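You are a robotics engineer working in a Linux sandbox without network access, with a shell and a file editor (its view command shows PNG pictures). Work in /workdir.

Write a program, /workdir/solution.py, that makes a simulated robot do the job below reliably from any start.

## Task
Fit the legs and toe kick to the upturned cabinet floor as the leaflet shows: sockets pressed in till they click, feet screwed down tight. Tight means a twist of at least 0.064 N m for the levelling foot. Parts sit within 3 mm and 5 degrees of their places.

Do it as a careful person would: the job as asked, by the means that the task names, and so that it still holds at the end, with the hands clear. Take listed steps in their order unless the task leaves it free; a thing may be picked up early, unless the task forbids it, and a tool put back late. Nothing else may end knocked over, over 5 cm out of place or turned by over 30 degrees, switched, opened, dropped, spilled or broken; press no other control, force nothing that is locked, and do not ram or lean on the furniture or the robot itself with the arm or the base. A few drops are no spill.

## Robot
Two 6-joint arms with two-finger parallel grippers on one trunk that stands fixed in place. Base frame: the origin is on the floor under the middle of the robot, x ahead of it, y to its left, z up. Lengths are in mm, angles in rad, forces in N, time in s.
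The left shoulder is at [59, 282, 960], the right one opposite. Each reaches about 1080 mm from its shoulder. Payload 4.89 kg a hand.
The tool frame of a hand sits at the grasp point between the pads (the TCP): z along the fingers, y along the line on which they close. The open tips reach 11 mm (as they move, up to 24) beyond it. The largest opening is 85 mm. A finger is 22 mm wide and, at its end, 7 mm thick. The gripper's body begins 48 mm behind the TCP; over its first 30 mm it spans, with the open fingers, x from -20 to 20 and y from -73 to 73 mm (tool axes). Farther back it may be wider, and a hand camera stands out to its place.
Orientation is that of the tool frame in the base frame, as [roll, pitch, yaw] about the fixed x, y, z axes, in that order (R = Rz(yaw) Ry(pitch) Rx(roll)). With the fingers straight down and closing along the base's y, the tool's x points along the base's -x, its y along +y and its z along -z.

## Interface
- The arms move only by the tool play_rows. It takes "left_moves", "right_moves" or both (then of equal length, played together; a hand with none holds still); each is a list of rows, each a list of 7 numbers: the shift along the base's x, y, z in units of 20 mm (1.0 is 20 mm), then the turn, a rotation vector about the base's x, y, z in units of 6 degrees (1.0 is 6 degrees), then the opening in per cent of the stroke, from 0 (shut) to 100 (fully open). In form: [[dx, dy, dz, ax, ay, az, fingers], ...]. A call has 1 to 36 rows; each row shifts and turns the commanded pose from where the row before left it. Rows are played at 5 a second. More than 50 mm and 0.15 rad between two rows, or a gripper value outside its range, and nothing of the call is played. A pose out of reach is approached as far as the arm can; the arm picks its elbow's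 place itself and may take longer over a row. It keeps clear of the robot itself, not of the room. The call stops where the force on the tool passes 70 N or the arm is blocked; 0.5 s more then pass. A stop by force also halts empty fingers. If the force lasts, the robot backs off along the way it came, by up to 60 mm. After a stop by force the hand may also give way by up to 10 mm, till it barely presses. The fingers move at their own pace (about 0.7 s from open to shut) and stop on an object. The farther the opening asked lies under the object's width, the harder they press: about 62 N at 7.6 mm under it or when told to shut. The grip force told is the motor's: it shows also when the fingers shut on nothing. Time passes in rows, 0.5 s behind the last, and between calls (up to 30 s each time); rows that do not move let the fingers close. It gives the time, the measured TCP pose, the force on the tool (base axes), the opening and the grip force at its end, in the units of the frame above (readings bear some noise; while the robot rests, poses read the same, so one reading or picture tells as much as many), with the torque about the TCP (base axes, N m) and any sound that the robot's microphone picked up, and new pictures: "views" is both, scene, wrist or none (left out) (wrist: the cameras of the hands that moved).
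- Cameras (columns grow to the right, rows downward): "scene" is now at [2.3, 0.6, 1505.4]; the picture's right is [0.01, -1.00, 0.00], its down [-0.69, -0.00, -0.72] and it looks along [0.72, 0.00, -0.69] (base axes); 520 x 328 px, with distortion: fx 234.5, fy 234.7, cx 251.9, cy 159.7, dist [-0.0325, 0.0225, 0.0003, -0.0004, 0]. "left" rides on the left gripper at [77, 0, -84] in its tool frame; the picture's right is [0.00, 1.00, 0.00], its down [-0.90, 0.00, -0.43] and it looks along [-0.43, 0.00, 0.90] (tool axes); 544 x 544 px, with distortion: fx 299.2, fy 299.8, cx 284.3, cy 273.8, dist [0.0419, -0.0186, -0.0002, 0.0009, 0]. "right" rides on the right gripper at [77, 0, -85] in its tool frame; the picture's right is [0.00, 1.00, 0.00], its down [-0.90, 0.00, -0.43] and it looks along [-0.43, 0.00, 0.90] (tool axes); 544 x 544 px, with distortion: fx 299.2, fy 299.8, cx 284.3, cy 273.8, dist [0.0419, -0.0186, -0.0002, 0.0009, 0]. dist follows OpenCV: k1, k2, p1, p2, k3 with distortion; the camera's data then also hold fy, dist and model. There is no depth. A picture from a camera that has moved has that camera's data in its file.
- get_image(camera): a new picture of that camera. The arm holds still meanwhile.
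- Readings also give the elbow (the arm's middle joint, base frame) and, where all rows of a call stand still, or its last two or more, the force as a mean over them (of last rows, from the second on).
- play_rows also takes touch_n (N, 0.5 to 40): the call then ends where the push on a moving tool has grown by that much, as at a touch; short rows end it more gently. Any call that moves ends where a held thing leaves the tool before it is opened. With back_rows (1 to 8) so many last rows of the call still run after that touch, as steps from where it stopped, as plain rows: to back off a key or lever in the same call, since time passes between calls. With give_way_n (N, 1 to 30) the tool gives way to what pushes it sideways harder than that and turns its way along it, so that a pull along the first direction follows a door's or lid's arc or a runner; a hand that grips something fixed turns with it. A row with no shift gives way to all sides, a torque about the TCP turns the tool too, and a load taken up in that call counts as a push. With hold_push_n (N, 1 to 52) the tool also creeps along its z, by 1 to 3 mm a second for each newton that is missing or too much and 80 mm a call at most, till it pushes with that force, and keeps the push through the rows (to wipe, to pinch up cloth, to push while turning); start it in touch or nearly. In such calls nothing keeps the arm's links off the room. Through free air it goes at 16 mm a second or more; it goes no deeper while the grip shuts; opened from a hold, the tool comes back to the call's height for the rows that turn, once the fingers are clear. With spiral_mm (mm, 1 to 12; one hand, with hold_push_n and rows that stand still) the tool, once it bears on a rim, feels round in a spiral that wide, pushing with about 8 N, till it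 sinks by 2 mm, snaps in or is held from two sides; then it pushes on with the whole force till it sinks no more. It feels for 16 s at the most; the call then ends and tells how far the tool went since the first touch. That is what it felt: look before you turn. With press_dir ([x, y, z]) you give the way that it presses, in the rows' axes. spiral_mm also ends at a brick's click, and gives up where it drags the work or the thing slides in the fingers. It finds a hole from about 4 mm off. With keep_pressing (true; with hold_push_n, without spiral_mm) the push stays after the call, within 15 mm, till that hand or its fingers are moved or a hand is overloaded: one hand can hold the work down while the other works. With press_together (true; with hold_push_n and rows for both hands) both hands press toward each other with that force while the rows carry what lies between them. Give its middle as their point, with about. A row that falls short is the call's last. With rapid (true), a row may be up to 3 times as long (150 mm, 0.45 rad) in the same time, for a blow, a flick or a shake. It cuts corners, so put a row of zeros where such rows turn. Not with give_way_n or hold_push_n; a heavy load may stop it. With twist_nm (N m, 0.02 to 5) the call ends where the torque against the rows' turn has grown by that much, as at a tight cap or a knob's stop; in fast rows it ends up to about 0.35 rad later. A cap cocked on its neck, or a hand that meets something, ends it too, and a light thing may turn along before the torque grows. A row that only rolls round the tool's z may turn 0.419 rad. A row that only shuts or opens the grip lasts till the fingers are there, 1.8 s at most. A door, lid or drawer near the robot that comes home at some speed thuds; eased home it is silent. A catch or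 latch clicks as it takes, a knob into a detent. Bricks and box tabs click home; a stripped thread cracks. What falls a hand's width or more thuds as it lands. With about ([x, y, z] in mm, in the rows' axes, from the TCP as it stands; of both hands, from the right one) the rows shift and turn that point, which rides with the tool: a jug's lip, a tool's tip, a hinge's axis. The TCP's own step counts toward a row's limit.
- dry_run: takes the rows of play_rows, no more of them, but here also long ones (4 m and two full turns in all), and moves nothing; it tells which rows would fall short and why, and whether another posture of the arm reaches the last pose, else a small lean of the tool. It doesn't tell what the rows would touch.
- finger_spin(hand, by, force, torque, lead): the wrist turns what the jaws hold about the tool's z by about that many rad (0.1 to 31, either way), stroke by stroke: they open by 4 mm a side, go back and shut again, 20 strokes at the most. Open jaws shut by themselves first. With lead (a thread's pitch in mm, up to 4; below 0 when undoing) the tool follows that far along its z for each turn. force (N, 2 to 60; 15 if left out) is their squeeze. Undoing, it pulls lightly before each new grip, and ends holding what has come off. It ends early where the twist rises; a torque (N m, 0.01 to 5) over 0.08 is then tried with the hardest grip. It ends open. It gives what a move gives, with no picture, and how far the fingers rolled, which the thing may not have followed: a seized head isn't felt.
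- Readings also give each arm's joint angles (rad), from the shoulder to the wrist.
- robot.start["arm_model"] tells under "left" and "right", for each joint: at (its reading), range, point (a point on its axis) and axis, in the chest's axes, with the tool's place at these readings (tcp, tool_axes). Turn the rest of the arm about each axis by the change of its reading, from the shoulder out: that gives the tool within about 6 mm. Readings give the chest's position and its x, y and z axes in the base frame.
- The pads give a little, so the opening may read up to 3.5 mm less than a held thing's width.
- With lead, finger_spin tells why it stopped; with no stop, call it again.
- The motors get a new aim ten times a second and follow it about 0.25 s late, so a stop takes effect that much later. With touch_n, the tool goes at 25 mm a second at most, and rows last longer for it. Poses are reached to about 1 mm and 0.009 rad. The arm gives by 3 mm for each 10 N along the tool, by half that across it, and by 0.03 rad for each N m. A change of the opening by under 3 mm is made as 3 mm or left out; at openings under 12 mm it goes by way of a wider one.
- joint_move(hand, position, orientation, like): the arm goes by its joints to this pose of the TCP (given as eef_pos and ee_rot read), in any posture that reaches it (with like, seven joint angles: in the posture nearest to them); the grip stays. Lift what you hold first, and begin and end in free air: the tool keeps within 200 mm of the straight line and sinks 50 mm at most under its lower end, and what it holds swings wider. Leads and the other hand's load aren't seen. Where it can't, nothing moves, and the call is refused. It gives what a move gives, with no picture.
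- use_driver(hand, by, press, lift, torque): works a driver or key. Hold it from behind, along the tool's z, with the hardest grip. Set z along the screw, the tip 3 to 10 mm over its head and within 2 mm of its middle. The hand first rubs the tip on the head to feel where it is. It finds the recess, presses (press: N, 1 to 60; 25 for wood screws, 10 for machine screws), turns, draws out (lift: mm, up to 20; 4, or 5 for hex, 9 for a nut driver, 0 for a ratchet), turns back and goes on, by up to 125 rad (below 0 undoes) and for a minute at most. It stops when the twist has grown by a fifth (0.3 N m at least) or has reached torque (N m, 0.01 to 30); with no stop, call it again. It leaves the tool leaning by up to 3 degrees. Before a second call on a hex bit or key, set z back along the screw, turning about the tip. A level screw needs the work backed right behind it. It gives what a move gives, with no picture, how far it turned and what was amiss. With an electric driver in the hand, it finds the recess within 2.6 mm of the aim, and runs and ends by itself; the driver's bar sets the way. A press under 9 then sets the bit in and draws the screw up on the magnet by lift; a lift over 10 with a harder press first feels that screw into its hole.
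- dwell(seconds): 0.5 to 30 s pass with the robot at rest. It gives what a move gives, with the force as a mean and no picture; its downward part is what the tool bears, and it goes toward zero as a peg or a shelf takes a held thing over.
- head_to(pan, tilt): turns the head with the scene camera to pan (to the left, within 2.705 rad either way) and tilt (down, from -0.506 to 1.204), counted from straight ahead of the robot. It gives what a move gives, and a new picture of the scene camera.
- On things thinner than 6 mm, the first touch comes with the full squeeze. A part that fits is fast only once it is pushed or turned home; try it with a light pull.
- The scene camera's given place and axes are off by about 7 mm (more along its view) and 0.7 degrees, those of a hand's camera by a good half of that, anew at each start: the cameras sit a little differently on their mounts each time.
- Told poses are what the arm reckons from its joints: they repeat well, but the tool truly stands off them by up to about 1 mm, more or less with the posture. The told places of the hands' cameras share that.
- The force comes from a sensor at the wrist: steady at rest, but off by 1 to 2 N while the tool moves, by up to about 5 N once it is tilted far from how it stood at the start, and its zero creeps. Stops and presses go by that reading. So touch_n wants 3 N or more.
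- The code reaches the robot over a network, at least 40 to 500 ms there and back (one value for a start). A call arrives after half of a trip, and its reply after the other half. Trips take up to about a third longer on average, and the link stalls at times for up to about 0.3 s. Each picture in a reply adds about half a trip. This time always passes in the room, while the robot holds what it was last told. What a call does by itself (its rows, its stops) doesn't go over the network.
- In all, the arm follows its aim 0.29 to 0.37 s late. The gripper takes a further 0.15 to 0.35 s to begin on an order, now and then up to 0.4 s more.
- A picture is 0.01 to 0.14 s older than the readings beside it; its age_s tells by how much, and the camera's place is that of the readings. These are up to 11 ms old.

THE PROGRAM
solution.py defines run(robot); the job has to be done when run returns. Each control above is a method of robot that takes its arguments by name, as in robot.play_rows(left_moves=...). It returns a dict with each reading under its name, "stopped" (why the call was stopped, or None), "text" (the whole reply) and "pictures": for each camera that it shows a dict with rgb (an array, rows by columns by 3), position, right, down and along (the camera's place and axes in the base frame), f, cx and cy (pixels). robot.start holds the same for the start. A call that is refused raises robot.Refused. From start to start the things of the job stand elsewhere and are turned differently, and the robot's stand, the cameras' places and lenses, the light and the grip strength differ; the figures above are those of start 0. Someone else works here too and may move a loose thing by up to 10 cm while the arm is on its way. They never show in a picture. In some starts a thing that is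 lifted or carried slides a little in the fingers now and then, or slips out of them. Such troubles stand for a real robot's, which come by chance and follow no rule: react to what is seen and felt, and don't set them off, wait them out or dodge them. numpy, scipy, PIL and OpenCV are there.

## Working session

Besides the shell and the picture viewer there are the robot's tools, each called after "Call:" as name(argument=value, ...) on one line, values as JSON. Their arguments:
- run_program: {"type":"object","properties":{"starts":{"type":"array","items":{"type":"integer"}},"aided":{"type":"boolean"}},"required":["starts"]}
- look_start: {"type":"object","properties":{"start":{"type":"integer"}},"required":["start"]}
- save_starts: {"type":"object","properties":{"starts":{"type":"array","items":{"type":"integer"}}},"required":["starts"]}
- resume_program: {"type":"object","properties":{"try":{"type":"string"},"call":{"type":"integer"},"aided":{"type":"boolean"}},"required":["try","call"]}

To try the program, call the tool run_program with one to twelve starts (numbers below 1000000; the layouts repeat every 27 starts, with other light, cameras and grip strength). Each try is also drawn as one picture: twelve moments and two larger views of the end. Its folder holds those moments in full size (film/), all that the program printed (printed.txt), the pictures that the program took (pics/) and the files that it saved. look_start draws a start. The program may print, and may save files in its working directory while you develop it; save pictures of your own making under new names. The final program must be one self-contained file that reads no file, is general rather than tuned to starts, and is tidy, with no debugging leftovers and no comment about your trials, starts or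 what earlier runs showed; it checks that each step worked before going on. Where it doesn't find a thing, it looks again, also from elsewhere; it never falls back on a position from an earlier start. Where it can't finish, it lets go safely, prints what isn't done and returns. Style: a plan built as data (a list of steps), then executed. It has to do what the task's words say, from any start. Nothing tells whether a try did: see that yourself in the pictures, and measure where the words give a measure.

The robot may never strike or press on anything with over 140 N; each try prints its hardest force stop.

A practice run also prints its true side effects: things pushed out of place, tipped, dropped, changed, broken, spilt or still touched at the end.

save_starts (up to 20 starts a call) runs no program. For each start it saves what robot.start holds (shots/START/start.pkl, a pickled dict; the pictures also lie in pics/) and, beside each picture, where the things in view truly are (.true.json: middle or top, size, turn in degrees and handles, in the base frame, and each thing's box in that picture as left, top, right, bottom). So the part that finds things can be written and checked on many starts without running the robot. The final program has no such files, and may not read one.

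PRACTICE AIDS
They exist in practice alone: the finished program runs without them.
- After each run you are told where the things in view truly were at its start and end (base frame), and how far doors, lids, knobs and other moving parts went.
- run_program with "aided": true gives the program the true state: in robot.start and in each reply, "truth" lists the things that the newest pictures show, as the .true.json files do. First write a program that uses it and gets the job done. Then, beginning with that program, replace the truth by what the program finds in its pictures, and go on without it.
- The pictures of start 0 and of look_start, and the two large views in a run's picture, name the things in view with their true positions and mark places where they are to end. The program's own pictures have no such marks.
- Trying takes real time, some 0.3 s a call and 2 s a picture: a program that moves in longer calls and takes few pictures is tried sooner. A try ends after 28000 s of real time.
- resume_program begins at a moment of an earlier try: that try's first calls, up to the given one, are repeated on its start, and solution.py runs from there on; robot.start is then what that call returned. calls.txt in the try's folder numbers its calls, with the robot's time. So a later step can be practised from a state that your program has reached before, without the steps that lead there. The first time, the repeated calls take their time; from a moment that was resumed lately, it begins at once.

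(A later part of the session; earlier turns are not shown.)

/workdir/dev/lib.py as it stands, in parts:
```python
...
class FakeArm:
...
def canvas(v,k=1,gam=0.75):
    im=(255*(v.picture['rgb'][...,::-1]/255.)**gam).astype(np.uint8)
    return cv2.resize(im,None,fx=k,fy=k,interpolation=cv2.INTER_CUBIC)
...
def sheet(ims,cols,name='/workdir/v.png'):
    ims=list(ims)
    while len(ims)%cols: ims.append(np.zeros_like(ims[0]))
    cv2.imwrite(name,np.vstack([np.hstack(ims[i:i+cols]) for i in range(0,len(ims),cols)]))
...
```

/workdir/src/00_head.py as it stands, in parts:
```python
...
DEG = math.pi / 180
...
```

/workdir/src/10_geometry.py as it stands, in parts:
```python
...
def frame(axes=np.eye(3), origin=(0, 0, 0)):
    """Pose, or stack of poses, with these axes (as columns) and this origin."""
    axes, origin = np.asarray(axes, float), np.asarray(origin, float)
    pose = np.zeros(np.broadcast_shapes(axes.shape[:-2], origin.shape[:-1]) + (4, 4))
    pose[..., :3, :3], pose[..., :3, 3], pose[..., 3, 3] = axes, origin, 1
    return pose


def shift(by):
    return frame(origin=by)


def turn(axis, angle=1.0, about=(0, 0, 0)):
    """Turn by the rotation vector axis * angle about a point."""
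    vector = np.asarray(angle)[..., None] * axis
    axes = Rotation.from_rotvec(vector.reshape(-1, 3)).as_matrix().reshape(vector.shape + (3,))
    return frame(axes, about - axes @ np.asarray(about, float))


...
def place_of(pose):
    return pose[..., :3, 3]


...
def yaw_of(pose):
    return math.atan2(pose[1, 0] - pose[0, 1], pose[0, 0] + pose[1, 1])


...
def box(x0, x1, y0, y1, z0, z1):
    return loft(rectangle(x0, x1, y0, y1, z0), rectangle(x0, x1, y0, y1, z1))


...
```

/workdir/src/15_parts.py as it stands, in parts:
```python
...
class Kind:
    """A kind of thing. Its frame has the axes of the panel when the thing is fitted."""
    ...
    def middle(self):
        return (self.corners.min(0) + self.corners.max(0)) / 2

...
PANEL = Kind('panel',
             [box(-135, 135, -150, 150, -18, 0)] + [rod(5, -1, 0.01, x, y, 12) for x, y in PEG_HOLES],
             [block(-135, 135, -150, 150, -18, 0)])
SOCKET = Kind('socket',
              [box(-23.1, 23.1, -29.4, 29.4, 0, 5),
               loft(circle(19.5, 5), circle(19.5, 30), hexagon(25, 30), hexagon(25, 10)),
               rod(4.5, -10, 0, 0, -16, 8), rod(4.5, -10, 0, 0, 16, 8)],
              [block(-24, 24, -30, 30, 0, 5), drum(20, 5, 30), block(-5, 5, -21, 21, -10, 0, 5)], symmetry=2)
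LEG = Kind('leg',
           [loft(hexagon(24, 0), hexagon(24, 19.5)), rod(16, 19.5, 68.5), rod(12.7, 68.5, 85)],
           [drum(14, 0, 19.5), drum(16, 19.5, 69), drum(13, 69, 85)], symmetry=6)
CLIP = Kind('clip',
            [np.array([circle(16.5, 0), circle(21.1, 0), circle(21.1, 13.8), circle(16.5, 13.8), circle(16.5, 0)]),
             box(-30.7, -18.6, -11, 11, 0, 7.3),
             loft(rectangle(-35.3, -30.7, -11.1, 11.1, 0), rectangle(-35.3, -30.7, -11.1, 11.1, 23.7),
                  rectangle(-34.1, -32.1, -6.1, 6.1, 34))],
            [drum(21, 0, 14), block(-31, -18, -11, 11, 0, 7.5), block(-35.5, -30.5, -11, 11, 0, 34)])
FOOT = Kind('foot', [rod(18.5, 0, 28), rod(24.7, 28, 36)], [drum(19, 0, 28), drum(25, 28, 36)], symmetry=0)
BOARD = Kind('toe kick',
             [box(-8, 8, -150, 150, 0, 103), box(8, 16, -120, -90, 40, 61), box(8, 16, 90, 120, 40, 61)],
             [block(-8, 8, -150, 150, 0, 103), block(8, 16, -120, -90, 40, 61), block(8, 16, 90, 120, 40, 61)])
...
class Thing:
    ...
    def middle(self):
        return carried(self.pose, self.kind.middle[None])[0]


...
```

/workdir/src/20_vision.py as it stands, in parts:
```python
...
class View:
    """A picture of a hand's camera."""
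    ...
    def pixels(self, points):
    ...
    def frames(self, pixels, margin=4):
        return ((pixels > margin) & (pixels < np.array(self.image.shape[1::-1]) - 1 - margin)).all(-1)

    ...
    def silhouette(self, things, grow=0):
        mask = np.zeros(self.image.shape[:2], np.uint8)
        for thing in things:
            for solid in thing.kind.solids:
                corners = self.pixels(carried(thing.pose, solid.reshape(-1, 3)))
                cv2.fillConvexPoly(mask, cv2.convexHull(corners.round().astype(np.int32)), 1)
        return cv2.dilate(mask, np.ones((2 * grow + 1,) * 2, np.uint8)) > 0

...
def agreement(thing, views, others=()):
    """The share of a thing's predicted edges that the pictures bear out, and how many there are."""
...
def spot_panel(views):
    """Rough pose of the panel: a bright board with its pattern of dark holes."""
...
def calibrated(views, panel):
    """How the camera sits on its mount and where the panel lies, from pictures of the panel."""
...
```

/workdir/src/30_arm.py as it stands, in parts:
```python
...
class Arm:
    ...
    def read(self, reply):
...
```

Call:
run_program(starts=[1,2,4,5,6,8,11,12,13,14,17,20], aided=true)

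```text
start 1: the program ran to its end; ended at 69 s after 23 calls; force stops 0; side effects: none; picture: runs/010_start1/film.png
truly, at the start (base frame, mm): toe kick board middle [775.0, 431.0, 801.0], turned 180.0 degrees; cabinet leg middle [938.0, -218.0, 793.0], turned -173.0 degrees; cabinet leg middle [830.0, -290.0, 793.0], turned -90.0 degrees; cabinet leg middle [906.0, -386.0, 793.0], turned -95.0 degrees; cabinet leg middle [835.0, -348.0, 793.0], turned 64.0 degrees; toe kick clip middle [856.0, 249.0, 766.0], turned 66.0 degrees; toe kick clip middle [938.0, 324.0, 766.0], turned -107.0 degrees; leg socket middle [612.0, 253.0, 770.0], turned -12.0 degrees; levelling foot middle [652.0, -291.0, 768.0], turned 44.0 degrees; leg socket middle [660.0, 350.0, 770.0], turned -90.0 degrees; levelling foot middle [737.0, -383.0, 768.0], turned -40.0 degrees; leg socket middle [776.0, 246.0, 770.0], turned 0.0 degrees; levelling foot middle [738.0, -176.0, 768.0], turned -3.0 degrees; leg socket middle [768.0, 481.0, 760.0], turned -177.0 degrees; levelling foot middle [946.0, -287.0, 768.0], turned -126.0 degrees; cabinet floor panel middle [775.0, 30.0, 759.0], turned -90.0 degrees
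truly, at the end (base frame, mm): toe kick board middle [775.0, 431.0, 801.0], turned 180.0 degrees; cabinet leg middle [938.0, -218.0, 793.0], turned -173.0 degrees; cabinet leg middle [830.0, -290.0, 793.0], turned -90.0 degrees; cabinet leg middle [906.0, -386.0, 793.0], turned -95.0 degrees; cabinet leg middle [835.0, -348.0, 793.0], turned 64.0 degrees; toe kick clip middle [856.0, 249.0, 766.0], turned 66.0 degrees; toe kick clip middle [938.0, 324.0, 766.0], turned -107.0 degrees; leg socket middle [612.0, 253.0, 770.0], turned -12.0 degrees; levelling foot middle [652.0, -291.0, 768.0], turned 44.0 degrees; leg socket middle [660.0, 350.0, 770.0], turned -90.0 degrees; levelling foot middle [737.0, -383.0, 768.0], turned -40.0 degrees; leg socket middle [776.0, 246.0, 770.0], turned 0.0 degrees; levelling foot middle [738.0, -176.0, 768.0], turned -3.0 degrees; leg socket middle [768.0, 481.0, 760.0], turned -177.0 degrees; levelling foot middle [946.0, -287.0, 768.0], turned -126.0 degrees; cabinet face frame middle [383.0, 942.0, 834.0], turned -177.0 degrees

start 2: the program ran to its end; ended at 67 s after 23 calls; force stops 0; side effects: none; picture: runs/010_start2/film.png
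truly, at the start (base frame, mm): toe kick board middle [775.0, 381.0, 801.0], turned 180.0 degrees; cabinet leg middle [845.0, -207.0, 792.0], turned 5.0 degrees; cabinet leg middle [830.0, -340.0, 793.0], turned -90.0 degrees; cabinet leg middle [997.0, -297.0, 756.0], turned -100.0 degrees; cabinet leg middle [905.0, -381.0, 793.0], turned 52.0 degrees; toe kick clip middle [846.0, 215.0, 766.0], turned -111.0 degrees; toe kick clip middle [877.0, 282.0, 766.0], turned 80.0 degrees; leg socket middle [660.0, 205.0, 770.0], turned -90.0 degrees; levelling foot middle [640.0, -214.0, 768.0], turned -166.0 degrees; leg socket middle [616.0, 296.0, 770.0], turned 3.0 degrees; levelling foot middle [605.0, -385.0, 768.0], turned 111.0 degrees; leg socket middle [974.0, 292.0, 760.0], turned 120.0 degrees; levelling foot middle [777.0, -221.0, 768.0], turned -59.0 degrees; leg socket middle [728.0, 316.0, 770.0], turned -4.0 degrees; levelling foot middle [766.0, -369.0, 768.0], turned 5.0 degrees; cabinet floor panel middle [775.0, -20.0, 759.0], turned -90.0 degrees
truly, at the end (base frame, mm): toe kick board middle [775.0, 381.0, 801.0], turned 180.0 degrees; cabinet leg middle [845.0, -207.0, 792.0], turned 5.0 degrees; cabinet leg middle [830.0, -340.0, 793.0], turned -90.0 degrees; cabinet leg middle [997.0, -297.0, 756.0], turned -100.0 degrees; cabinet leg middle [905.0, -381.0, 793.0], turned 52.0 degrees; toe kick clip middle [846.0, 215.0, 766.0], turned -111.0 degrees; toe kick clip middle [877.0, 282.0, 766.0], turned 80.0 degrees; leg socket middle [660.0, 205.0, 770.0], turned -90.0 degrees; levelling foot middle [640.0, -214.0, 768.0], turned -166.0 degrees; leg socket middle [616.0, 296.0, 770.0], turned 3.0 degrees; levelling foot middle [605.0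, -385.0, 768.0], turned 111.0 degrees; leg socket middle [974.0, 292.0, 760.0], turned 120.0 degrees; levelling foot middle [777.0, -221.0, 768.0], turned -59.0 degrees; leg socket middle [728.0, 316.0, 770.0], turned -4.0 degrees; levelling foot middle [766.0, -369.0, 768.0], turned 5.0 degrees; cabinet face frame middle [382.0, 892.0, 834.0], turned -177.0 degrees

start 4: the program ran to its end; ended at 69 s after 23 calls; force stops 0; side effects: none; picture: runs/010_start4/film.png
truly, at the start (base frame, mm): toe kick board middle [775.0, 331.0, 801.0], turned 180.0 degrees; cabinet leg middle [992.0, -468.0, 756.0], turned -89.0 degrees; cabinet leg middle [830.0, -390.0, 793.0], turned -90.0 degrees; cabinet leg middle [733.0, -489.0, 793.0], turned 160.0 degrees; cabinet leg middle [799.0, -466.0, 793.0], turned 172.0 degrees; toe kick clip middle [945.0, 256.0, 766.0], turned -81.0 degrees; toe kick clip middle [861.0, 393.0, 762.0], turned -19.0 degrees; leg socket middle [660.0, 155.0, 770.0], turned -90.0 degrees; levelling foot middle [634.0, -312.0, 768.0], turned -66.0 degrees; leg socket middle [660.0, 250.0, 770.0], turned -90.0 degrees; levelling foot middle [615.0, -473.0, 768.0], turned 95.0 degrees; leg socket middle [826.0, 139.0, 769.0], turned -26.0 degrees; levelling foot middle [780.0, -313.0, 768.0], turned 175.0 degrees; leg socket middle [750.0, 250.0, 770.0], turned -90.0 degrees; levelling foot middle [775.0, -392.0, 768.0], turned -177.0 degrees; cabinet floor panel middle [775.0, -70.0, 759.0], turned -90.0 degrees
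truly, at the end (base frame, mm): toe kick board middle [775.0, 331.0, 801.0], turned 180.0 degrees; cabinet leg middle [992.0, -468.0, 756.0], turned -89.0 degrees; cabinet leg middle [830.0, -390.0, 793.0], turned -90.0 degrees; cabinet leg middle [733.0, -489.0, 793.0], turned 160.0 degrees; cabinet leg middle [799.0, -466.0, 793.0], turned 172.0 degrees; toe kick clip middle [945.0, 256.0, 766.0], turned -81.0 degrees; toe kick clip middle [861.0, 393.0, 762.0], turned -19.0 degrees; leg socket middle [660.0, 155.0, 770.0], turned -90.0 degrees; levelling foot middle [634.0, -312.0, 768.0], turned -66.0 degrees; leg socket middle [660.0, 250.0, 770.0], turned -90.0 degrees; levelling foot middle [615.0, -473.0, 768.0], turned 95.0 degrees; leg socket middle [826.0, 139.0, 769.0], turned -26.0 degrees; levelling foot middle [780.0, -313.0, 768.0], turned 175.0 degrees; leg socket middle [750.0, 250.0, 770.0], turned -90.0 degrees; levelling foot middle [775.0, -392.0, 768.0], turned -177.0 degrees; cabinet face frame middle [382.0, 842.0, 834.0], turned -177.0 degrees

start 5: the program ran to its end; ended at 74 s after 23 calls; force stops 0; side effects: none; picture: runs/010_start5/film.png
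truly, at the start (base frame, mm): toe kick board middle [825.0, 331.0, 801.0], turned 180.0 degrees; cabinet leg middle [1090.0, -432.0, 756.0], turned -94.0 degrees; cabinet leg middle [886.0, -429.0, 793.0], turned -36.0 degrees; cabinet leg middle [944.0, -263.0, 792.0], turned -10.0 degrees; cabinet leg middle [740.0, -390.0, 793.0], turned 179.0 degrees; toe kick clip middle [957.0, 148.0, 766.0], turned -136.0 degrees; toe kick clip middle [943.0, 278.0, 766.0], turned -95.0 degrees; leg socket middle [710.0, 155.0, 770.0], turned -90.0 degrees; levelling foot middle [670.0, -303.0, 768.0], turned 93.0 degrees; leg socket middle [727.0, 246.0, 770.0], turned -171.0 degrees; levelling foot middle [684.0, -459.0, 768.0], turned -143.0 degrees; leg socket middle [800.0, 155.0, 770.0], turned -90.0 degrees; levelling foot middle [820.0, -463.0, 768.0], turned 92.0 degrees; leg socket middle [815.0, 240.0, 770.0], turned 44.0 degrees; levelling foot middle [818.0, -302.0, 768.0], turned -152.0 degrees
truly, at the end (base frame, mm): toe kick board middle [825.0, 331.0, 801.0], turned 180.0 degrees; cabinet leg middle [1090.0, -432.0, 756.0], turned -94.0 degrees; cabinet leg middle [886.0, -429.0, 793.0], turned -36.0 degrees; cabinet leg middle [944.0, -263.0, 792.0], turned -10.0 degrees; cabinet leg middle [740.0, -390.0, 793.0], turned 179.0 degrees; toe kick clip middle [957.0, 148.0, 766.0], turned -136.0 degrees; toe kick clip middle [943.0, 278.0, 766.0], turned -95.0 degrees; leg socket middle [710.0, 155.0, 770.0], turned -90.0 degrees; levelling foot middle [670.0, -303.0, 768.0], turned 93.0 degrees; leg socket middle [727.0, 246.0, 770.0], turned -171.0 degrees; levelling foot middle [684.0, -459.0, 768.0], turned -143.0 degrees; leg socket middle [800.0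, 155.0, 770.0], turned -90.0 degrees; levelling foot middle [820.0, -463.0, 768.0], turned 92.0 degrees; leg socket middle [815.0, 240.0, 770.0], turned 44.0 degrees; levelling foot middle [818.0, -302.0, 768.0], turned -152.0 degrees; cabinet face frame middle [432.0, 842.0, 834.0], turned -177.0 degrees

start 6: the program ran to its end; ended at 67 s after 23 calls; force stops 0; side effects: none; picture: runs/010_start6/film.png
truly, at the start (base frame, mm): toe kick board middle [825.0, 331.0, 801.0], turned 180.0 degrees; cabinet leg middle [688.0, -448.0, 793.0], turned 141.0 degrees; cabinet leg middle [880.0, -390.0, 793.0], turned -90.0 degrees; cabinet leg middle [900.0, -439.0, 793.0], turned -9.0 degrees; cabinet leg middle [951.0, -253.0, 792.0], turned -105.0 degrees; toe kick clip middle [973.0, 131.0, 766.0], turned -179.0 degrees; toe kick clip middle [965.0, 216.0, 766.0], turned 95.0 degrees; leg socket middle [710.0, 155.0, 770.0], turned -90.0 degrees; levelling foot middle [678.0, -361.0, 768.0], turned -19.0 degrees; leg socket middle [710.0, 250.0, 770.0], turned -90.0 degrees; levelling foot middle [814.0, -466.0, 768.0], turned 28.0 degrees; leg socket middle [866.0, 155.0, 769.0], turned -21.0 degrees; levelling foot middle [790.0, -300.0, 768.0], turned -90.0 degrees; leg socket middle [800.0, 250.0, 770.0], turned -90.0 degrees; levelling foot middle [1015.0, -397.0, 764.0], turned 113.0 degrees; cabinet floor panel middle [825.0, -70.0, 759.0], turned -90.0 degrees
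truly, at the end (base frame, mm): toe kick board middle [825.0, 331.0, 801.0], turned 180.0 degrees; cabinet leg middle [688.0, -448.0, 793.0], turned 141.0 degrees; cabinet leg middle [880.0, -390.0, 793.0], turned -90.0 degrees; cabinet leg middle [900.0, -439.0, 793.0], turned -9.0 degrees; cabinet leg middle [951.0, -253.0, 792.0], turned -105.0 degrees; toe kick clip middle [973.0, 131.0, 766.0], turned -179.0 degrees; toe kick clip middle [965.0, 216.0, 766.0], turned 95.0 degrees; leg socket middle [710.0, 155.0, 770.0], turned -90.0 degrees; levelling foot middle [678.0, -361.0, 768.0], turned -19.0 degrees; leg socket middle [710.0, 250.0, 770.0], turned -90.0 degrees; levelling foot middle [814.0, -466.0, 768.0], turned 28.0 degrees; leg socket middle [866.0, 155.0, 769.0], turned -21.0 degrees; levelling foot middle [790.0, -300.0, 768.0], turned -90.0 degrees; leg socket middle [800.0, 250.0, 770.0], turned -90.0 degrees; levelling foot middle [1015.0, -397.0, 764.0], turned 113.0 degrees; cabinet face frame middle [432.0, 842.0, 834.0], turned -177.0 degrees

start 8: the program ran to its end; ended at 68 s after 23 calls; force stops 0; side effects: none; picture: runs/010_start8/film.png
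truly, at the start (base frame, mm): toe kick board middle [775.0, 331.0, 801.0], turned 180.0 degrees; cabinet leg middle [834.0, -264.0, 792.0], turned 159.0 degrees; cabinet leg middle [830.0, -390.0, 793.0], turned -90.0 degrees; cabinet leg middle [921.0, -465.0, 793.0], turned 124.0 degrees; cabinet leg middle [818.0, -483.0, 793.0], turned 71.0 degrees; toe kick clip middle [859.0, 144.0, 766.0], turned -60.0 degrees; toe kick clip middle [957.0, 227.0, 765.0], turned 43.0 degrees; leg socket middle [660.0, 155.0, 770.0], turned -90.0 degrees; levelling foot middle [644.0, -375.0, 768.0], turned -117.0 degrees; leg socket middle [660.0, 250.0, 770.0], turned -90.0 degrees; levelling foot middle [631.0, -475.0, 768.0], turned 59.0 degrees; leg socket middle [750.0, 155.0, 770.0], turned -90.0 degrees; levelling foot middle [968.0, -349.0, 763.0], turned -139.0 degrees; leg socket middle [750.0, 250.0, 770.0], turned -90.0 degrees; levelling foot middle [727.0, -434.0, 768.0], turned 153.0 degrees
truly, at the end (base frame, mm): toe kick board middle [775.0, 331.0, 801.0], turned 180.0 degrees; cabinet leg middle [834.0, -264.0, 792.0], turned 159.0 degrees; cabinet leg middle [830.0, -390.0, 793.0], turned -90.0 degrees; cabinet leg middle [921.0, -465.0, 793.0], turned 124.0 degrees; cabinet leg middle [818.0, -483.0, 793.0], turned 71.0 degrees; toe kick clip middle [859.0, 144.0, 766.0], turned -60.0 degrees; toe kick clip middle [957.0, 227.0, 765.0], turned 43.0 degrees; leg socket middle [660.0, 155.0, 770.0], turned -90.0 degrees; levelling foot middle [644.0, -375.0, 768.0], turned -117.0 degrees; leg socket middle [660.0, 250.0, 770.0], turned -90.0 degrees; levelling foot middle [631.0, -475.0, 768.0], turned 59.0 degrees; leg socket middle [750.0, 155.0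, 770.0], turned -90.0 degrees; levelling foot middle [968.0, -349.0, 763.0], turned -139.0 degrees; leg socket middle [750.0, 250.0, 770.0], turned -90.0 degrees; levelling foot middle [727.0, -434.0, 768.0], turned 153.0 degrees; cabinet face frame middle [382.0, 842.0, 834.0], turned -177.0 degrees

start 11: the program ran to its end; ended at 73 s after 23 calls; force stops 0; side effects: none; picture: runs/010_start11/film.png
truly, at the start (base frame, mm): toe kick board middle [775.0, 331.0, 801.0], turned 180.0 degrees; cabinet leg middle [912.0, -263.0, 792.0], turned -60.0 degrees; cabinet leg middle [793.0, -392.0, 793.0], turned -44.0 degrees; cabinet leg middle [939.0, -321.0, 793.0], turned -41.0 degrees; cabinet leg middle [607.0, -302.0, 793.0], turned 177.0 degrees; toe kick clip middle [901.0, 133.0, 766.0], turned 137.0 degrees; toe kick clip middle [873.0, 250.0, 766.0], turned -90.0 degrees; leg socket middle [697.0, 125.0, 769.0], turned 66.0 degrees; levelling foot middle [714.0, -369.0, 768.0], turned 87.0 degrees; leg socket middle [617.0, 222.0, 769.0], turned 81.0 degrees; levelling foot middle [637.0, -441.0, 768.0], turned -91.0 degrees; leg socket middle [792.0, 136.0, 770.0], turned 162.0 degrees; levelling foot middle [885.0, -483.0, 768.0], turned -56.0 degrees; leg socket middle [750.0, 250.0, 770.0], turned -90.0 degrees; levelling foot middle [742.0, -265.0, 768.0], turned -158.0 degrees; cabinet floor panel middle [775.0, -70.0, 759.0], turned -90.0 degrees
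truly, at the end (base frame, mm): toe kick board middle [775.0, 331.0, 801.0], turned 180.0 degrees; cabinet leg middle [912.0, -263.0, 792.0], turned -60.0 degrees; cabinet leg middle [793.0, -392.0, 793.0], turned -44.0 degrees; cabinet leg middle [939.0, -321.0, 793.0], turned -41.0 degrees; cabinet leg middle [607.0, -302.0, 793.0], turned 177.0 degrees; toe kick clip middle [901.0, 133.0, 766.0], turned 137.0 degrees; toe kick clip middle [873.0, 250.0, 766.0], turned -90.0 degrees; leg socket middle [697.0, 125.0, 769.0], turned 66.0 degrees; levelling foot middle [714.0, -369.0, 768.0], turned 87.0 degrees; leg socket middle [617.0, 222.0, 769.0], turned 81.0 degrees; levelling foot middle [637.0, -441.0, 768.0], turned -91.0 degrees; leg socket middle [792.0, 136.0, 770.0], turned 162.0 degrees; levelling foot middle [885.0, -483.0, 768.0], turned -56.0 degrees; leg socket middle [750.0, 250.0, 770.0], turned -90.0 degrees; levelling foot middle [742.0, -265.0, 768.0], turned -158.0 degrees; cabinet face frame middle [382.0, 842.0, 834.0], turned -177.0 degrees

start 12: the program ran to its end; ended at 80 s after 23 calls; force stops 0; side effects: none; picture: runs/010_start12/film.png
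truly, at the start (base frame, mm): toe kick board middle [825.0, 331.0, 801.0], turned 180.0 degrees; cabinet leg middle [712.0, -364.0, 793.0], turned 31.0 degrees; cabinet leg middle [843.0, -413.0, 793.0], turned 13.0 degrees; cabinet leg middle [931.0, -256.0, 792.0], turned 164.0 degrees; cabinet leg middle [971.0, -444.0, 793.0], turned -103.0 degrees; toe kick clip middle [892.0, 148.0, 766.0], turned -33.0 degrees; toe kick clip middle [924.0, 231.0, 766.0], turned 144.0 degrees; leg socket middle [684.0, 144.0, 770.0], turned 164.0 degrees; levelling foot middle [679.0, -472.0, 768.0], turned 8.0 degrees; leg socket middle [667.0, 254.0, 769.0], turned 55.0 degrees; levelling foot middle [756.0, -480.0, 768.0], turned 48.0 degrees; leg socket middle [1011.0, 256.0, 760.0], turned -86.0 degrees; levelling foot middle [817.0, -268.0, 768.0], turned 49.0 degrees; leg socket middle [800.0, 250.0, 770.0], turned -90.0 degrees; levelling foot middle [659.0, -288.0, 768.0], turned 71.0 degrees; cabinet hinge middle [732.0, 742.0, 835.0], turned 179.0 degrees
truly, at the end (base frame, mm): toe kick board middle [825.0, 331.0, 801.0], turned 180.0 degrees; cabinet leg middle [712.0, -364.0, 793.0], turned 31.0 degrees; cabinet leg middle [843.0, -413.0, 793.0], turned 13.0 degrees; cabinet leg middle [931.0, -256.0, 792.0], turned 164.0 degrees; cabinet leg middle [971.0, -444.0, 793.0], turned -103.0 degrees; toe kick clip middle [892.0, 148.0, 766.0], turned -33.0 degrees; toe kick clip middle [924.0, 231.0, 766.0], turned 144.0 degrees; leg socket middle [684.0, 144.0, 770.0], turned 164.0 degrees; levelling foot middle [679.0, -472.0, 768.0], turned 8.0 degrees; leg socket middle [667.0, 254.0, 769.0], turned 55.0 degrees; levelling foot middle [756.0, -480.0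, 768.0], turned 48.0 degrees; leg socket middle [1011.0, 256.0, 760.0], turned -86.0 degrees; levelling foot middle [817.0, -268.0, 768.0], turned 49.0 degrees; leg socket middle [800.0, 250.0, 770.0], turned -90.0 degrees; levelling foot middle [659.0, -288.0, 768.0], turned 71.0 degrees; cabinet face frame middle [432.0, 842.0, 834.0], turned -177.0 degrees

start 13: the program ran to its end; ended at 71 s after 23 calls; force stops 0; side effects: none; picture: runs/010_start13/film.png
truly, at the start (base frame, mm): toe kick board middle [825.0, 381.0, 801.0], turned 180.0 degrees; cabinet leg middle [1079.0, -357.0, 756.0], turned -95.0 degrees; cabinet leg middle [880.0, -340.0, 793.0], turned -90.0 degrees; cabinet leg middle [915.0, -408.0, 793.0], turned 103.0 degrees; cabinet leg middle [654.0, -346.0, 793.0], turned 99.0 degrees; toe kick clip middle [764.0, 434.0, 762.0], turned -91.0 degrees; toe kick clip middle [962.0, 300.0, 766.0], turned -144.0 degrees; leg socket middle [751.0, 207.0, 769.0], turned -96.0 degrees; levelling foot middle [749.0, -438.0, 768.0], turned -178.0 degrees; leg socket middle [867.0, 194.0, 769.0], turned -102.0 degrees; levelling foot middle [713.0, -252.0, 768.0], turned 136.0 degrees; leg socket middle [710.0, 300.0, 770.0], turned -52.0 degrees; levelling foot middle [799.0, -321.0, 768.0], turned -48.0 degrees; leg socket middle [800.0, 300.0, 770.0], turned -90.0 degrees; levelling foot middle [924.0, -196.0, 768.0], turned 1.0 degrees; cabinet floor panel middle [825.0, -20.0, 759.0], turned -90.0 degrees
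truly, at the end (base frame, mm): toe kick board middle [825.0, 381.0, 801.0], turned 180.0 degrees; cabinet leg middle [1079.0, -357.0, 756.0], turned -95.0 degrees; cabinet leg middle [880.0, -340.0, 793.0], turned -90.0 degrees; cabinet leg middle [915.0, -408.0, 793.0], turned 103.0 degrees; cabinet leg middle [654.0, -346.0, 793.0], turned 99.0 degrees; toe kick clip middle [764.0, 434.0, 762.0], turned -91.0 degrees; toe kick clip middle [962.0, 300.0, 766.0], turned -144.0 degrees; leg socket middle [751.0, 207.0, 769.0], turned -96.0 degrees; levelling foot middle [749.0, -438.0, 768.0], turned -178.0 degrees; leg socket middle [867.0, 194.0, 769.0], turned -102.0 degrees; levelling foot middle [713.0, -252.0, 768.0], turned 136.0 degrees; leg socket middle [710.0, 300.0, 770.0], turned -52.0 degrees; levelling foot middle [799.0, -321.0, 768.0], turned -48.0 degrees; leg socket middle [800.0, 300.0, 770.0], turned -90.0 degrees; levelling foot middle [924.0, -196.0, 768.0], turned 1.0 degrees; cabinet face frame middle [432.0, 892.0, 834.0], turned -177.0 degrees

start 14: the program ran to its end; ended at 71 s after 23 calls; force stops 0; side effects: none; picture: runs/010_start14/film.png
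truly, at the start (base frame, mm): toe kick board middle [775.0, 431.0, 801.0], turned 180.0 degrees; cabinet leg middle [836.0, -380.0, 793.0], turned 55.0 degrees; cabinet leg middle [830.0, -290.0, 793.0], turned -90.0 degrees; cabinet leg middle [841.0, -164.0, 792.0], turned 27.0 degrees; cabinet leg middle [779.0, -232.0, 793.0], turned 21.0 degrees; toe kick clip middle [917.0, 225.0, 766.0], turned 57.0 degrees; toe kick clip middle [912.0, 329.0, 766.0], turned -21.0 degrees; leg socket middle [660.0, 255.0, 770.0], turned -90.0 degrees; levelling foot middle [631.0, -202.0, 768.0], turned 1.0 degrees; leg socket middle [660.0, 350.0, 770.0], turned -90.0 degrees; levelling foot middle [711.0, -250.0, 768.0], turned 149.0 degrees; leg socket middle [587.0, 184.0, 760.0], turned 90.0 degrees; levelling foot middle [686.0, -362.0, 768.0], turned -160.0 degrees; leg socket middle [759.0, 367.0, 770.0], turned -87.0 degrees; levelling foot middle [965.0, -338.0, 764.0], turned 171.0 degrees; cabinet floor panel middle [775.0, 30.0, 759.0], turned -90.0 degrees
truly, at the end (base frame, mm): toe kick board middle [775.0, 431.0, 801.0], turned 180.0 degrees; cabinet leg middle [836.0, -380.0, 793.0], turned 55.0 degrees; cabinet leg middle [830.0, -290.0, 793.0], turned -90.0 degrees; cabinet leg middle [841.0, -164.0, 792.0], turned 27.0 degrees; cabinet leg middle [779.0, -232.0, 793.0], turned 21.0 degrees; toe kick clip middle [917.0, 225.0, 766.0], turned 57.0 degrees; toe kick clip middle [912.0, 329.0, 766.0], turned -21.0 degrees; leg socket middle [660.0, 255.0, 770.0], turned -90.0 degrees; levelling foot middle [631.0, -202.0, 768.0], turned 1.0 degrees; leg socket middle [660.0, 350.0, 770.0], turned -90.0 degrees; levelling foot middle [711.0, -250.0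, 768.0], turned 149.0 degrees; leg socket middle [587.0, 184.0, 760.0], turned 90.0 degrees; levelling foot middle [686.0, -362.0, 768.0], turned -160.0 degrees; leg socket middle [759.0, 367.0, 770.0], turned -87.0 degrees; levelling foot middle [965.0, -338.0, 764.0], turned 171.0 degrees; cabinet face frame middle [383.0, 942.0, 834.0], turned -177.0 degrees

start 17: the program ran to its end; ended at 71 s after 23 calls; force stops 0; side effects: none; picture: runs/010_start17/film.png
truly, at the start (base frame, mm): toe kick board middle [775.0, 431.0, 801.0], turned 180.0 degrees; cabinet leg middle [943.0, -351.0, 793.0], turned 68.0 degrees; cabinet leg middle [830.0, -290.0, 793.0], turned -90.0 degrees; cabinet leg middle [900.0, -200.0, 793.0], turned -90.0 degrees; cabinet leg middle [1020.0, -246.0, 756.0], turned 97.0 degrees; toe kick clip middle [873.0, 255.0, 766.0], turned -90.0 degrees; toe kick clip middle [862.0, 336.0, 766.0], turned 56.0 degrees; leg socket middle [660.0, 255.0, 770.0], turned -90.0 degrees; levelling foot middle [860.0, -375.0, 768.0], turned -74.0 degrees; leg socket middle [588.0, 343.0, 765.0], turned 111.0 degrees; levelling foot middle [653.0, -243.0, 768.0], turned -158.0 degrees; leg socket middle [772.0, 289.0, 770.0], turned 38.0 degrees; levelling foot middle [631.0, -344.0, 768.0], turned 131.0 degrees; leg socket middle [959.0, 359.0, 764.0], turned 62.0 degrees; levelling foot middle [741.0, -235.0, 768.0], turned -171.0 degrees; cabinet floor panel middle [775.0, 30.0, 759.0], turned -90.0 degrees
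truly, at the end (base frame, mm): toe kick board middle [775.0, 431.0, 801.0], turned 180.0 degrees; cabinet leg middle [943.0, -351.0, 793.0], turned 68.0 degrees; cabinet leg middle [830.0, -290.0, 793.0], turned -90.0 degrees; cabinet leg middle [900.0, -200.0, 793.0], turned -90.0 degrees; cabinet leg middle [1020.0, -246.0, 756.0], turned 97.0 degrees; toe kick clip middle [873.0, 255.0, 766.0], turned -90.0 degrees; toe kick clip middle [862.0, 336.0, 766.0], turned 56.0 degrees; leg socket middle [660.0, 255.0, 770.0], turned -90.0 degrees; levelling foot middle [860.0, -375.0, 768.0], turned -74.0 degrees; leg socket middle [588.0, 343.0, 765.0], turned 111.0 degrees; levelling foot middle [653.0, -243.0, 768.0], turned -158.0 degrees; leg socket middle [772.0, 289.0, 770.0], turned 38.0 degrees; levelling foot middle [631.0, -344.0, 768.0], turned 131.0 degrees; leg socket middle [959.0, 359.0, 764.0], turned 62.0 degrees; levelling foot middle [741.0, -235.0, 768.0], turned -171.0 degrees; cabinet face frame middle [383.0, 942.0, 834.0], turned -177.0 degrees

start 20: the program ran to its end; ended at 68 s after 23 calls; force stops 0; side effects: none; picture: runs/010_start20/film.png
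truly, at the start (base frame, mm): toe kick board middle [775.0, 331.0, 801.0], turned 180.0 degrees; cabinet leg middle [752.0, -360.0, 793.0], turned 68.0 degrees; cabinet leg middle [830.0, -390.0, 793.0], turned -90.0 degrees; cabinet leg middle [873.0, -452.0, 793.0], turned -2.0 degrees; cabinet leg middle [875.0, -262.0, 792.0], turned 60.0 degrees; toe kick clip middle [589.0, 152.0, 763.0], turned -9.0 degrees; toe kick clip middle [919.0, 271.0, 766.0], turned -100.0 degrees; leg socket middle [735.0, 140.0, 770.0], turned 154.0 degrees; levelling foot middle [655.0, -300.0, 768.0], turned -90.0 degrees; leg socket middle [605.0, 253.0, 769.0], turned 123.0 degrees; levelling foot middle [661.0, -450.0, 768.0], turned 92.0 degrees; leg socket middle [925.0, 133.0, 769.0], turned -88.0 degrees; levelling foot middle [758.0, -296.0, 768.0], turned 179.0 degrees; leg socket middle [790.0, 238.0, 770.0], turned -40.0 degrees; levelling foot middle [747.0, -425.0, 768.0], turned -162.0 degrees; cabinet floor panel middle [775.0, -70.0, 759.0], turned -90.0 degrees
truly, at the end (base frame, mm): toe kick board middle [775.0, 331.0, 801.0], turned 180.0 degrees; cabinet leg middle [752.0, -360.0, 793.0], turned 68.0 degrees; cabinet leg middle [830.0, -390.0, 793.0], turned -90.0 degrees; cabinet leg middle [873.0, -452.0, 793.0], turned -2.0 degrees; cabinet leg middle [875.0, -262.0, 792.0], turned 60.0 degrees; toe kick clip middle [589.0, 152.0, 763.0], turned -9.0 degrees; toe kick clip middle [919.0, 271.0, 766.0], turned -100.0 degrees; leg socket middle [735.0, 140.0, 770.0], turned 154.0 degrees; levelling foot middle [655.0, -300.0, 768.0], turned -90.0 degrees; leg socket middle [605.0, 253.0, 769.0], turned 123.0 degrees; levelling foot middle [661.0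, -450.0, 768.0], turned 92.0 degrees; leg socket middle [925.0, 133.0, 769.0], turned -88.0 degrees; levelling foot middle [758.0, -296.0, 768.0], turned 179.0 degrees; leg socket middle [790.0, 238.0, 770.0], turned -40.0 degrees; levelling foot middle [747.0, -425.0, 768.0], turned -162.0 degrees; cabinet face frame middle [382.0, 842.0, 834.0], turned -177.0 degrees
```

```bash
cd /workdir && cat >> dev/lib.py <<'E'
def load(run):
    d=run if os.path.isdir(run) else glob.glob(f'/workdir/runs/{run}')[0]
    out=[]
    with open(d+'/log.pkl','rb') as f:
        while True:
            try: n,a,r=pickle.load(f)
            except EOFError: break
            for p in r['pictures'].values(): p['rgb']=cv2.imdecode(p['rgb'],1)
            out.append((n,a,r))
    return out
def mkview(r,side,mount=None):
    R=Rotation.from_euler('xyz',r[side+'_ee_rot']).as_matrix()
    return View(r['pictures'][side],FakeArm(frame(R,r[side+'_eef_pos']),r[side+'_grip_width'],mount))
KN={'leg socket':SOCKET,'cabinet leg':LEG,'toe kick clip':CLIP,'levelling foot':FOOT,'toe kick board':BOARD,'cabinet floor panel':PANEL}
CEN={SOCKET:[0,0,10],LEG:[0,0,42.5],CLIP:[-7,0,17],FOOT:[0,0,18],BOARD:[4,0,51.5],PANEL:[0,0,-9]}
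def truth_pose(t):
    k=KN[t['name']]; return shift(t['centre'])@turn(Z,(t['yaw']+90)*DEG)@shift(-np.array(CEN[k],float))
def survey_data(run):
    f=f'/tmp/sd_{run}.pkl'
    L=load(run); D={}; T={}
    for n,a,r in L:
        for t in r.get('truth') or []:
            if t['name'] in KN: T[(t['name'],tuple(t['centre']))]=t
    C=pickle.load(open(f,'rb')) if os.path.exists(f) else {}
    for side in ('left','right'):
        R=[r for n,a,r in L[1:] if side in r['pictures']]
        if side not in C:
            V=[mkview(r,side) for r in R[:4]]; C[side]=calibrated(V,spot_panel(V[:1]))
        D[side]=[mkview(r,side,C[side][0]) for r in R],C[side][1],C[side][0]
    pickle.dump(C,open(f,'wb'))
    return D,list(T.values())
STARTS=(1,2,4,5,6,8,11,12,13,14,17,20)
E
cat > dev/t1.py <<'E'
exec(open('/workdir/dev/lib.py').read())
ims=[]
for st in STARTS:
    D,T=survey_data(f'010_start{st}')
    P=[t for t in T if 'panel' in t['name']][0]
    for side,(V,panel,m) in D.items():
        out=[]
        for v in V[4:]:
            c=np.log((v.image[...,0]+8)/(v.image[...,2]+8)); c=cv2.GaussianBlur(c,(0,0),1)
            hand=v.silhouette([v.gripper],4)
            mat=Thing(Kind('m',[box(-175,175,-440,440,-28,-18)],[]),panel)
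            mm=v.silhouette([mat])&~hand
            out.append(np.median(c[mm]))
        vals={}
        for t in T:
            if t['tilt']>3 or 'panel' in t['name']: continue
            th=Thing(KN[t['name']],truth_pose(t))
            for v,w in zip(V[4:],out):
                if not v.frames(v.pixels(th.middle[None]),30).all(): continue
                c=np.log((v.image[...,0]+8)/(v.image[...,2]+8)); c=cv2.GaussianBlur(c,(0,0),1)
                s=ndimage.binary_erosion(v.silhouette([th]),iterations=3)&~v.silhouette([v.gripper],4)
                if s.sum()>300: vals.setdefault(th.kind.name,[]).append(np.percentile(c[s]-w,[50,90]))
        print(st,side[0],(place_of(panel)-P['centre'])[:2].round(1),'%.2f'%(yaw_of(panel)/DEG),'%.2f'%agreement(Thing(PANEL,panel),V[:4])[0],'wood',np.round(out,2),{k:np.median(x,0).round(2).tolist() for k,x in vals.items()})
E
python dev/t1.py
```

```text
1 l [-0.5 -2.2] 0.10 0.85 wood [0.41 0.41 0.42 0.41 0.37 0.4 ] {'toe kick': [-0.29, -0.18], 'clip': [-0.32, -0.07], 'socket': [-0.48, -0.4]}
1 r [ 0.8 -0.6] -0.37 0.81 wood [0.43 0.43 0.43 0.4  0.41 0.42] {'leg': [-0.51, -0.4], 'foot': [-0.5, -0.42]}
2 l [-0.7  0.8] -0.10 0.87 wood [0.57 0.58 0.59 0.59 0.57 0.58] {'toe kick': [-0.32, -0.18], 'clip': [-0.32, -0.0], 'socket': [-0.47, -0.42]}
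2 r [-1.4 -0.3] -0.32 0.80 wood [0.57 0.58 0.57 0.56 0.57 0.57] {'leg': [-0.52, -0.43], 'foot': [-0.5, -0.46]}
4 l [-1.3  1.3] -0.15 0.86 wood [0.48 0.5  0.51 0.51 0.47 0.48] {'toe kick': [-0.32, -0.24], 'clip': [-0.29, -0.16], 'socket': [-0.46, -0.38]}
4 r [-1.9 -1.1] -0.09 0.88 wood [0.5  0.5  0.5  0.5  0.51 0.51] {'leg': [-0.52, -0.43], 'foot': [-0.48, -0.41]}
5 l [ 0.6 -1.3] 0.02 0.89 wood [0.64 0.64 0.66 0.65 0.59 0.63] {'toe kick': [-0.31, -0.27], 'clip': [-0.31, -0.06], 'socket': [-0.47, -0.38]}
5 r [-0.1  0.2] 0.06 0.86 wood [0.56 0.57 0.56 0.54 0.55 0.55] {'leg': [-0.51, -0.42], 'foot': [-0.49, -0.46]}
6 l [-0.7 -2.6] 0.03 0.90 wood [0.54 0.54 0.54 0.53 0.38 0.52] {'toe kick': [-0.26, -0.2], 'clip': [-0.34, -0.01], 'socket': [-0.47, -0.38]}
6 r [0.4 0.5] 0.07 0.82 wood [0.51 0.52 0.52 0.5  0.51 0.51] {'leg': [-0.49, -0.38], 'foot': [-0.48, -0.43]}
8 l [ 1.2 -0.1] 0.20 0.89 wood [0.48 0.49 0.5  0.5  0.37 0.45] {'toe kick': [-0.29, -0.23], 'clip': [-0.28, -0.0], 'socket': [-0.47, -0.38]}
8 r [-0.6  0.1] -0.07 0.89 wood [0.58 0.58 0.58 0.57 0.57 0.57] {'leg': [-0.5, -0.42], 'foot': [-0.49, -0.43]}
11 l [ 0.9 -1.1] 0.13 0.87 wood [0.51 0.52 0.53 0.54 0.51 0.51] {'toe kick': [-0.32, -0.26], 'clip': [-0.3, 0.01], 'socket': [-0.45, -0.35]}
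11 r [-0.1  1.1] 0.04 0.88 wood [0.45 0.45 0.45 0.45 0.45 0.46] {'leg': [-0.5, -0.39], 'foot': [-0.5, -0.43]}
12 l [0.1 0.1] -0.11 0.89 wood [0.62 0.63 0.64 0.63 0.61 0.61] {'toe kick': [-0.32, -0.28], 'clip': [-0.31, 0.04], 'socket': [-0.47, -0.33]}
12 r [-1.3  1. ] 0.01 0.87 wood [0.58 0.58 0.57 0.58 0.57 0.57] {'leg': [-0.5, -0.42], 'foot': [-0.5, -0.45]}
13 l [-0.4  0.5] -0.06 0.87 wood [0.68 0.68 0.69 0.68 0.58 0.61] {'toe kick': [-0.36, -0.24], 'clip': [-0.32, 0.06], 'socket': [-0.47, -0.35]}
13 r [0.5 0.3] 0.01 0.90 wood [0.62 0.62 0.62 0.59 0.6  0.61] {'leg': [-0.53, -0.43], 'foot': [-0.49, -0.44]}
14 l [ 0.4 -2.5] 0.11 0.83 wood [0.47 0.47 0.49 0.48 0.43 0.49] {'toe kick': [-0.3, -0.19], 'clip': [-0.35, -0.01], 'socket': [-0.47, -0.4]}
14 r [ 1.  -0.8] -0.23 0.86 wood [0.55 0.54 0.55 0.55 0.54 0.54] {'leg': [-0.52, -0.46], 'foot': [-0.51, -0.46]}
17 l [-0.2 -0.9] 0.15 0.85 wood [0.52 0.53 0.53 0.52 0.53 0.53] {'toe kick': [-0.32, -0.2], 'clip': [-0.36, -0.02], 'socket': [-0.49, -0.44]}
17 r [0.7 0.2] -0.23 0.88 wood [0.5  0.5  0.5  0.49 0.5  0.49] {'leg': [-0.51, -0.39], 'foot': [-0.49, -0.45]}
20 l [-0.7  0.9] 0.19 0.83 wood [0.49 0.5  0.51 0.47 0.5  0.51] {'toe kick': [-0.32, -0.2], 'clip': [-0.37, -0.04], 'socket': [-0.48, -0.41]}
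20 r [ 0.1 -0.4] -0.12 0.90 wood [0.53 0.53 0.53 0.52 0.52 0.52] {'leg': [-0.51, -0.43], 'foot': [-0.49, -0.46]}
```

```bash
cd /workdir && cat > dev/t2.py <<'E'
exec(open('/workdir/dev/lib.py').read())
ims=[]
for st,side,idx in ((1,'left',(4,6,7,8)),(20,'left',(4,5,6,9)),(13,'right',(4,6,7,9))):
    D,T=survey_data(f'010_start{st}')
    V,panel,m=D[side]
    w=None
    for i in idx:
        v=V[i]
        c=np.log((v.image[...,0]+8)/(v.image[...,2]+8)); c=cv2.GaussianBlur(c,(0,0),0.8)
        if w is None:
            mat=Thing(Kind('m',[box(-175,175,-440,440,-28,-18)],[]),panel)
            w=np.median(c[v.silhouette([mat])&~v.silhouette([v.gripper],4)])
        d=c-w
        im=canvas(v).astype(np.float32)*0.8
        for lo,hi,col in ((-9,-0.3,(255,60,0)),(-0.3,-0.2,(0,200,0)),(-0.2,-0.12,(0,0,255))):
            k=(d>lo)&(d<=hi); im[k]=0.5*im[k]+0.5*np.array(col)
        ims.append(cv2.resize(np.ascontiguousarray(im.astype(np.uint8)[::-1,::-1]),None,fx=0.85,fy=0.85,interpolation=cv2.INTER_AREA))
sheet(ims,4)
E
python dev/t2.py
```

```text
(no output)
```

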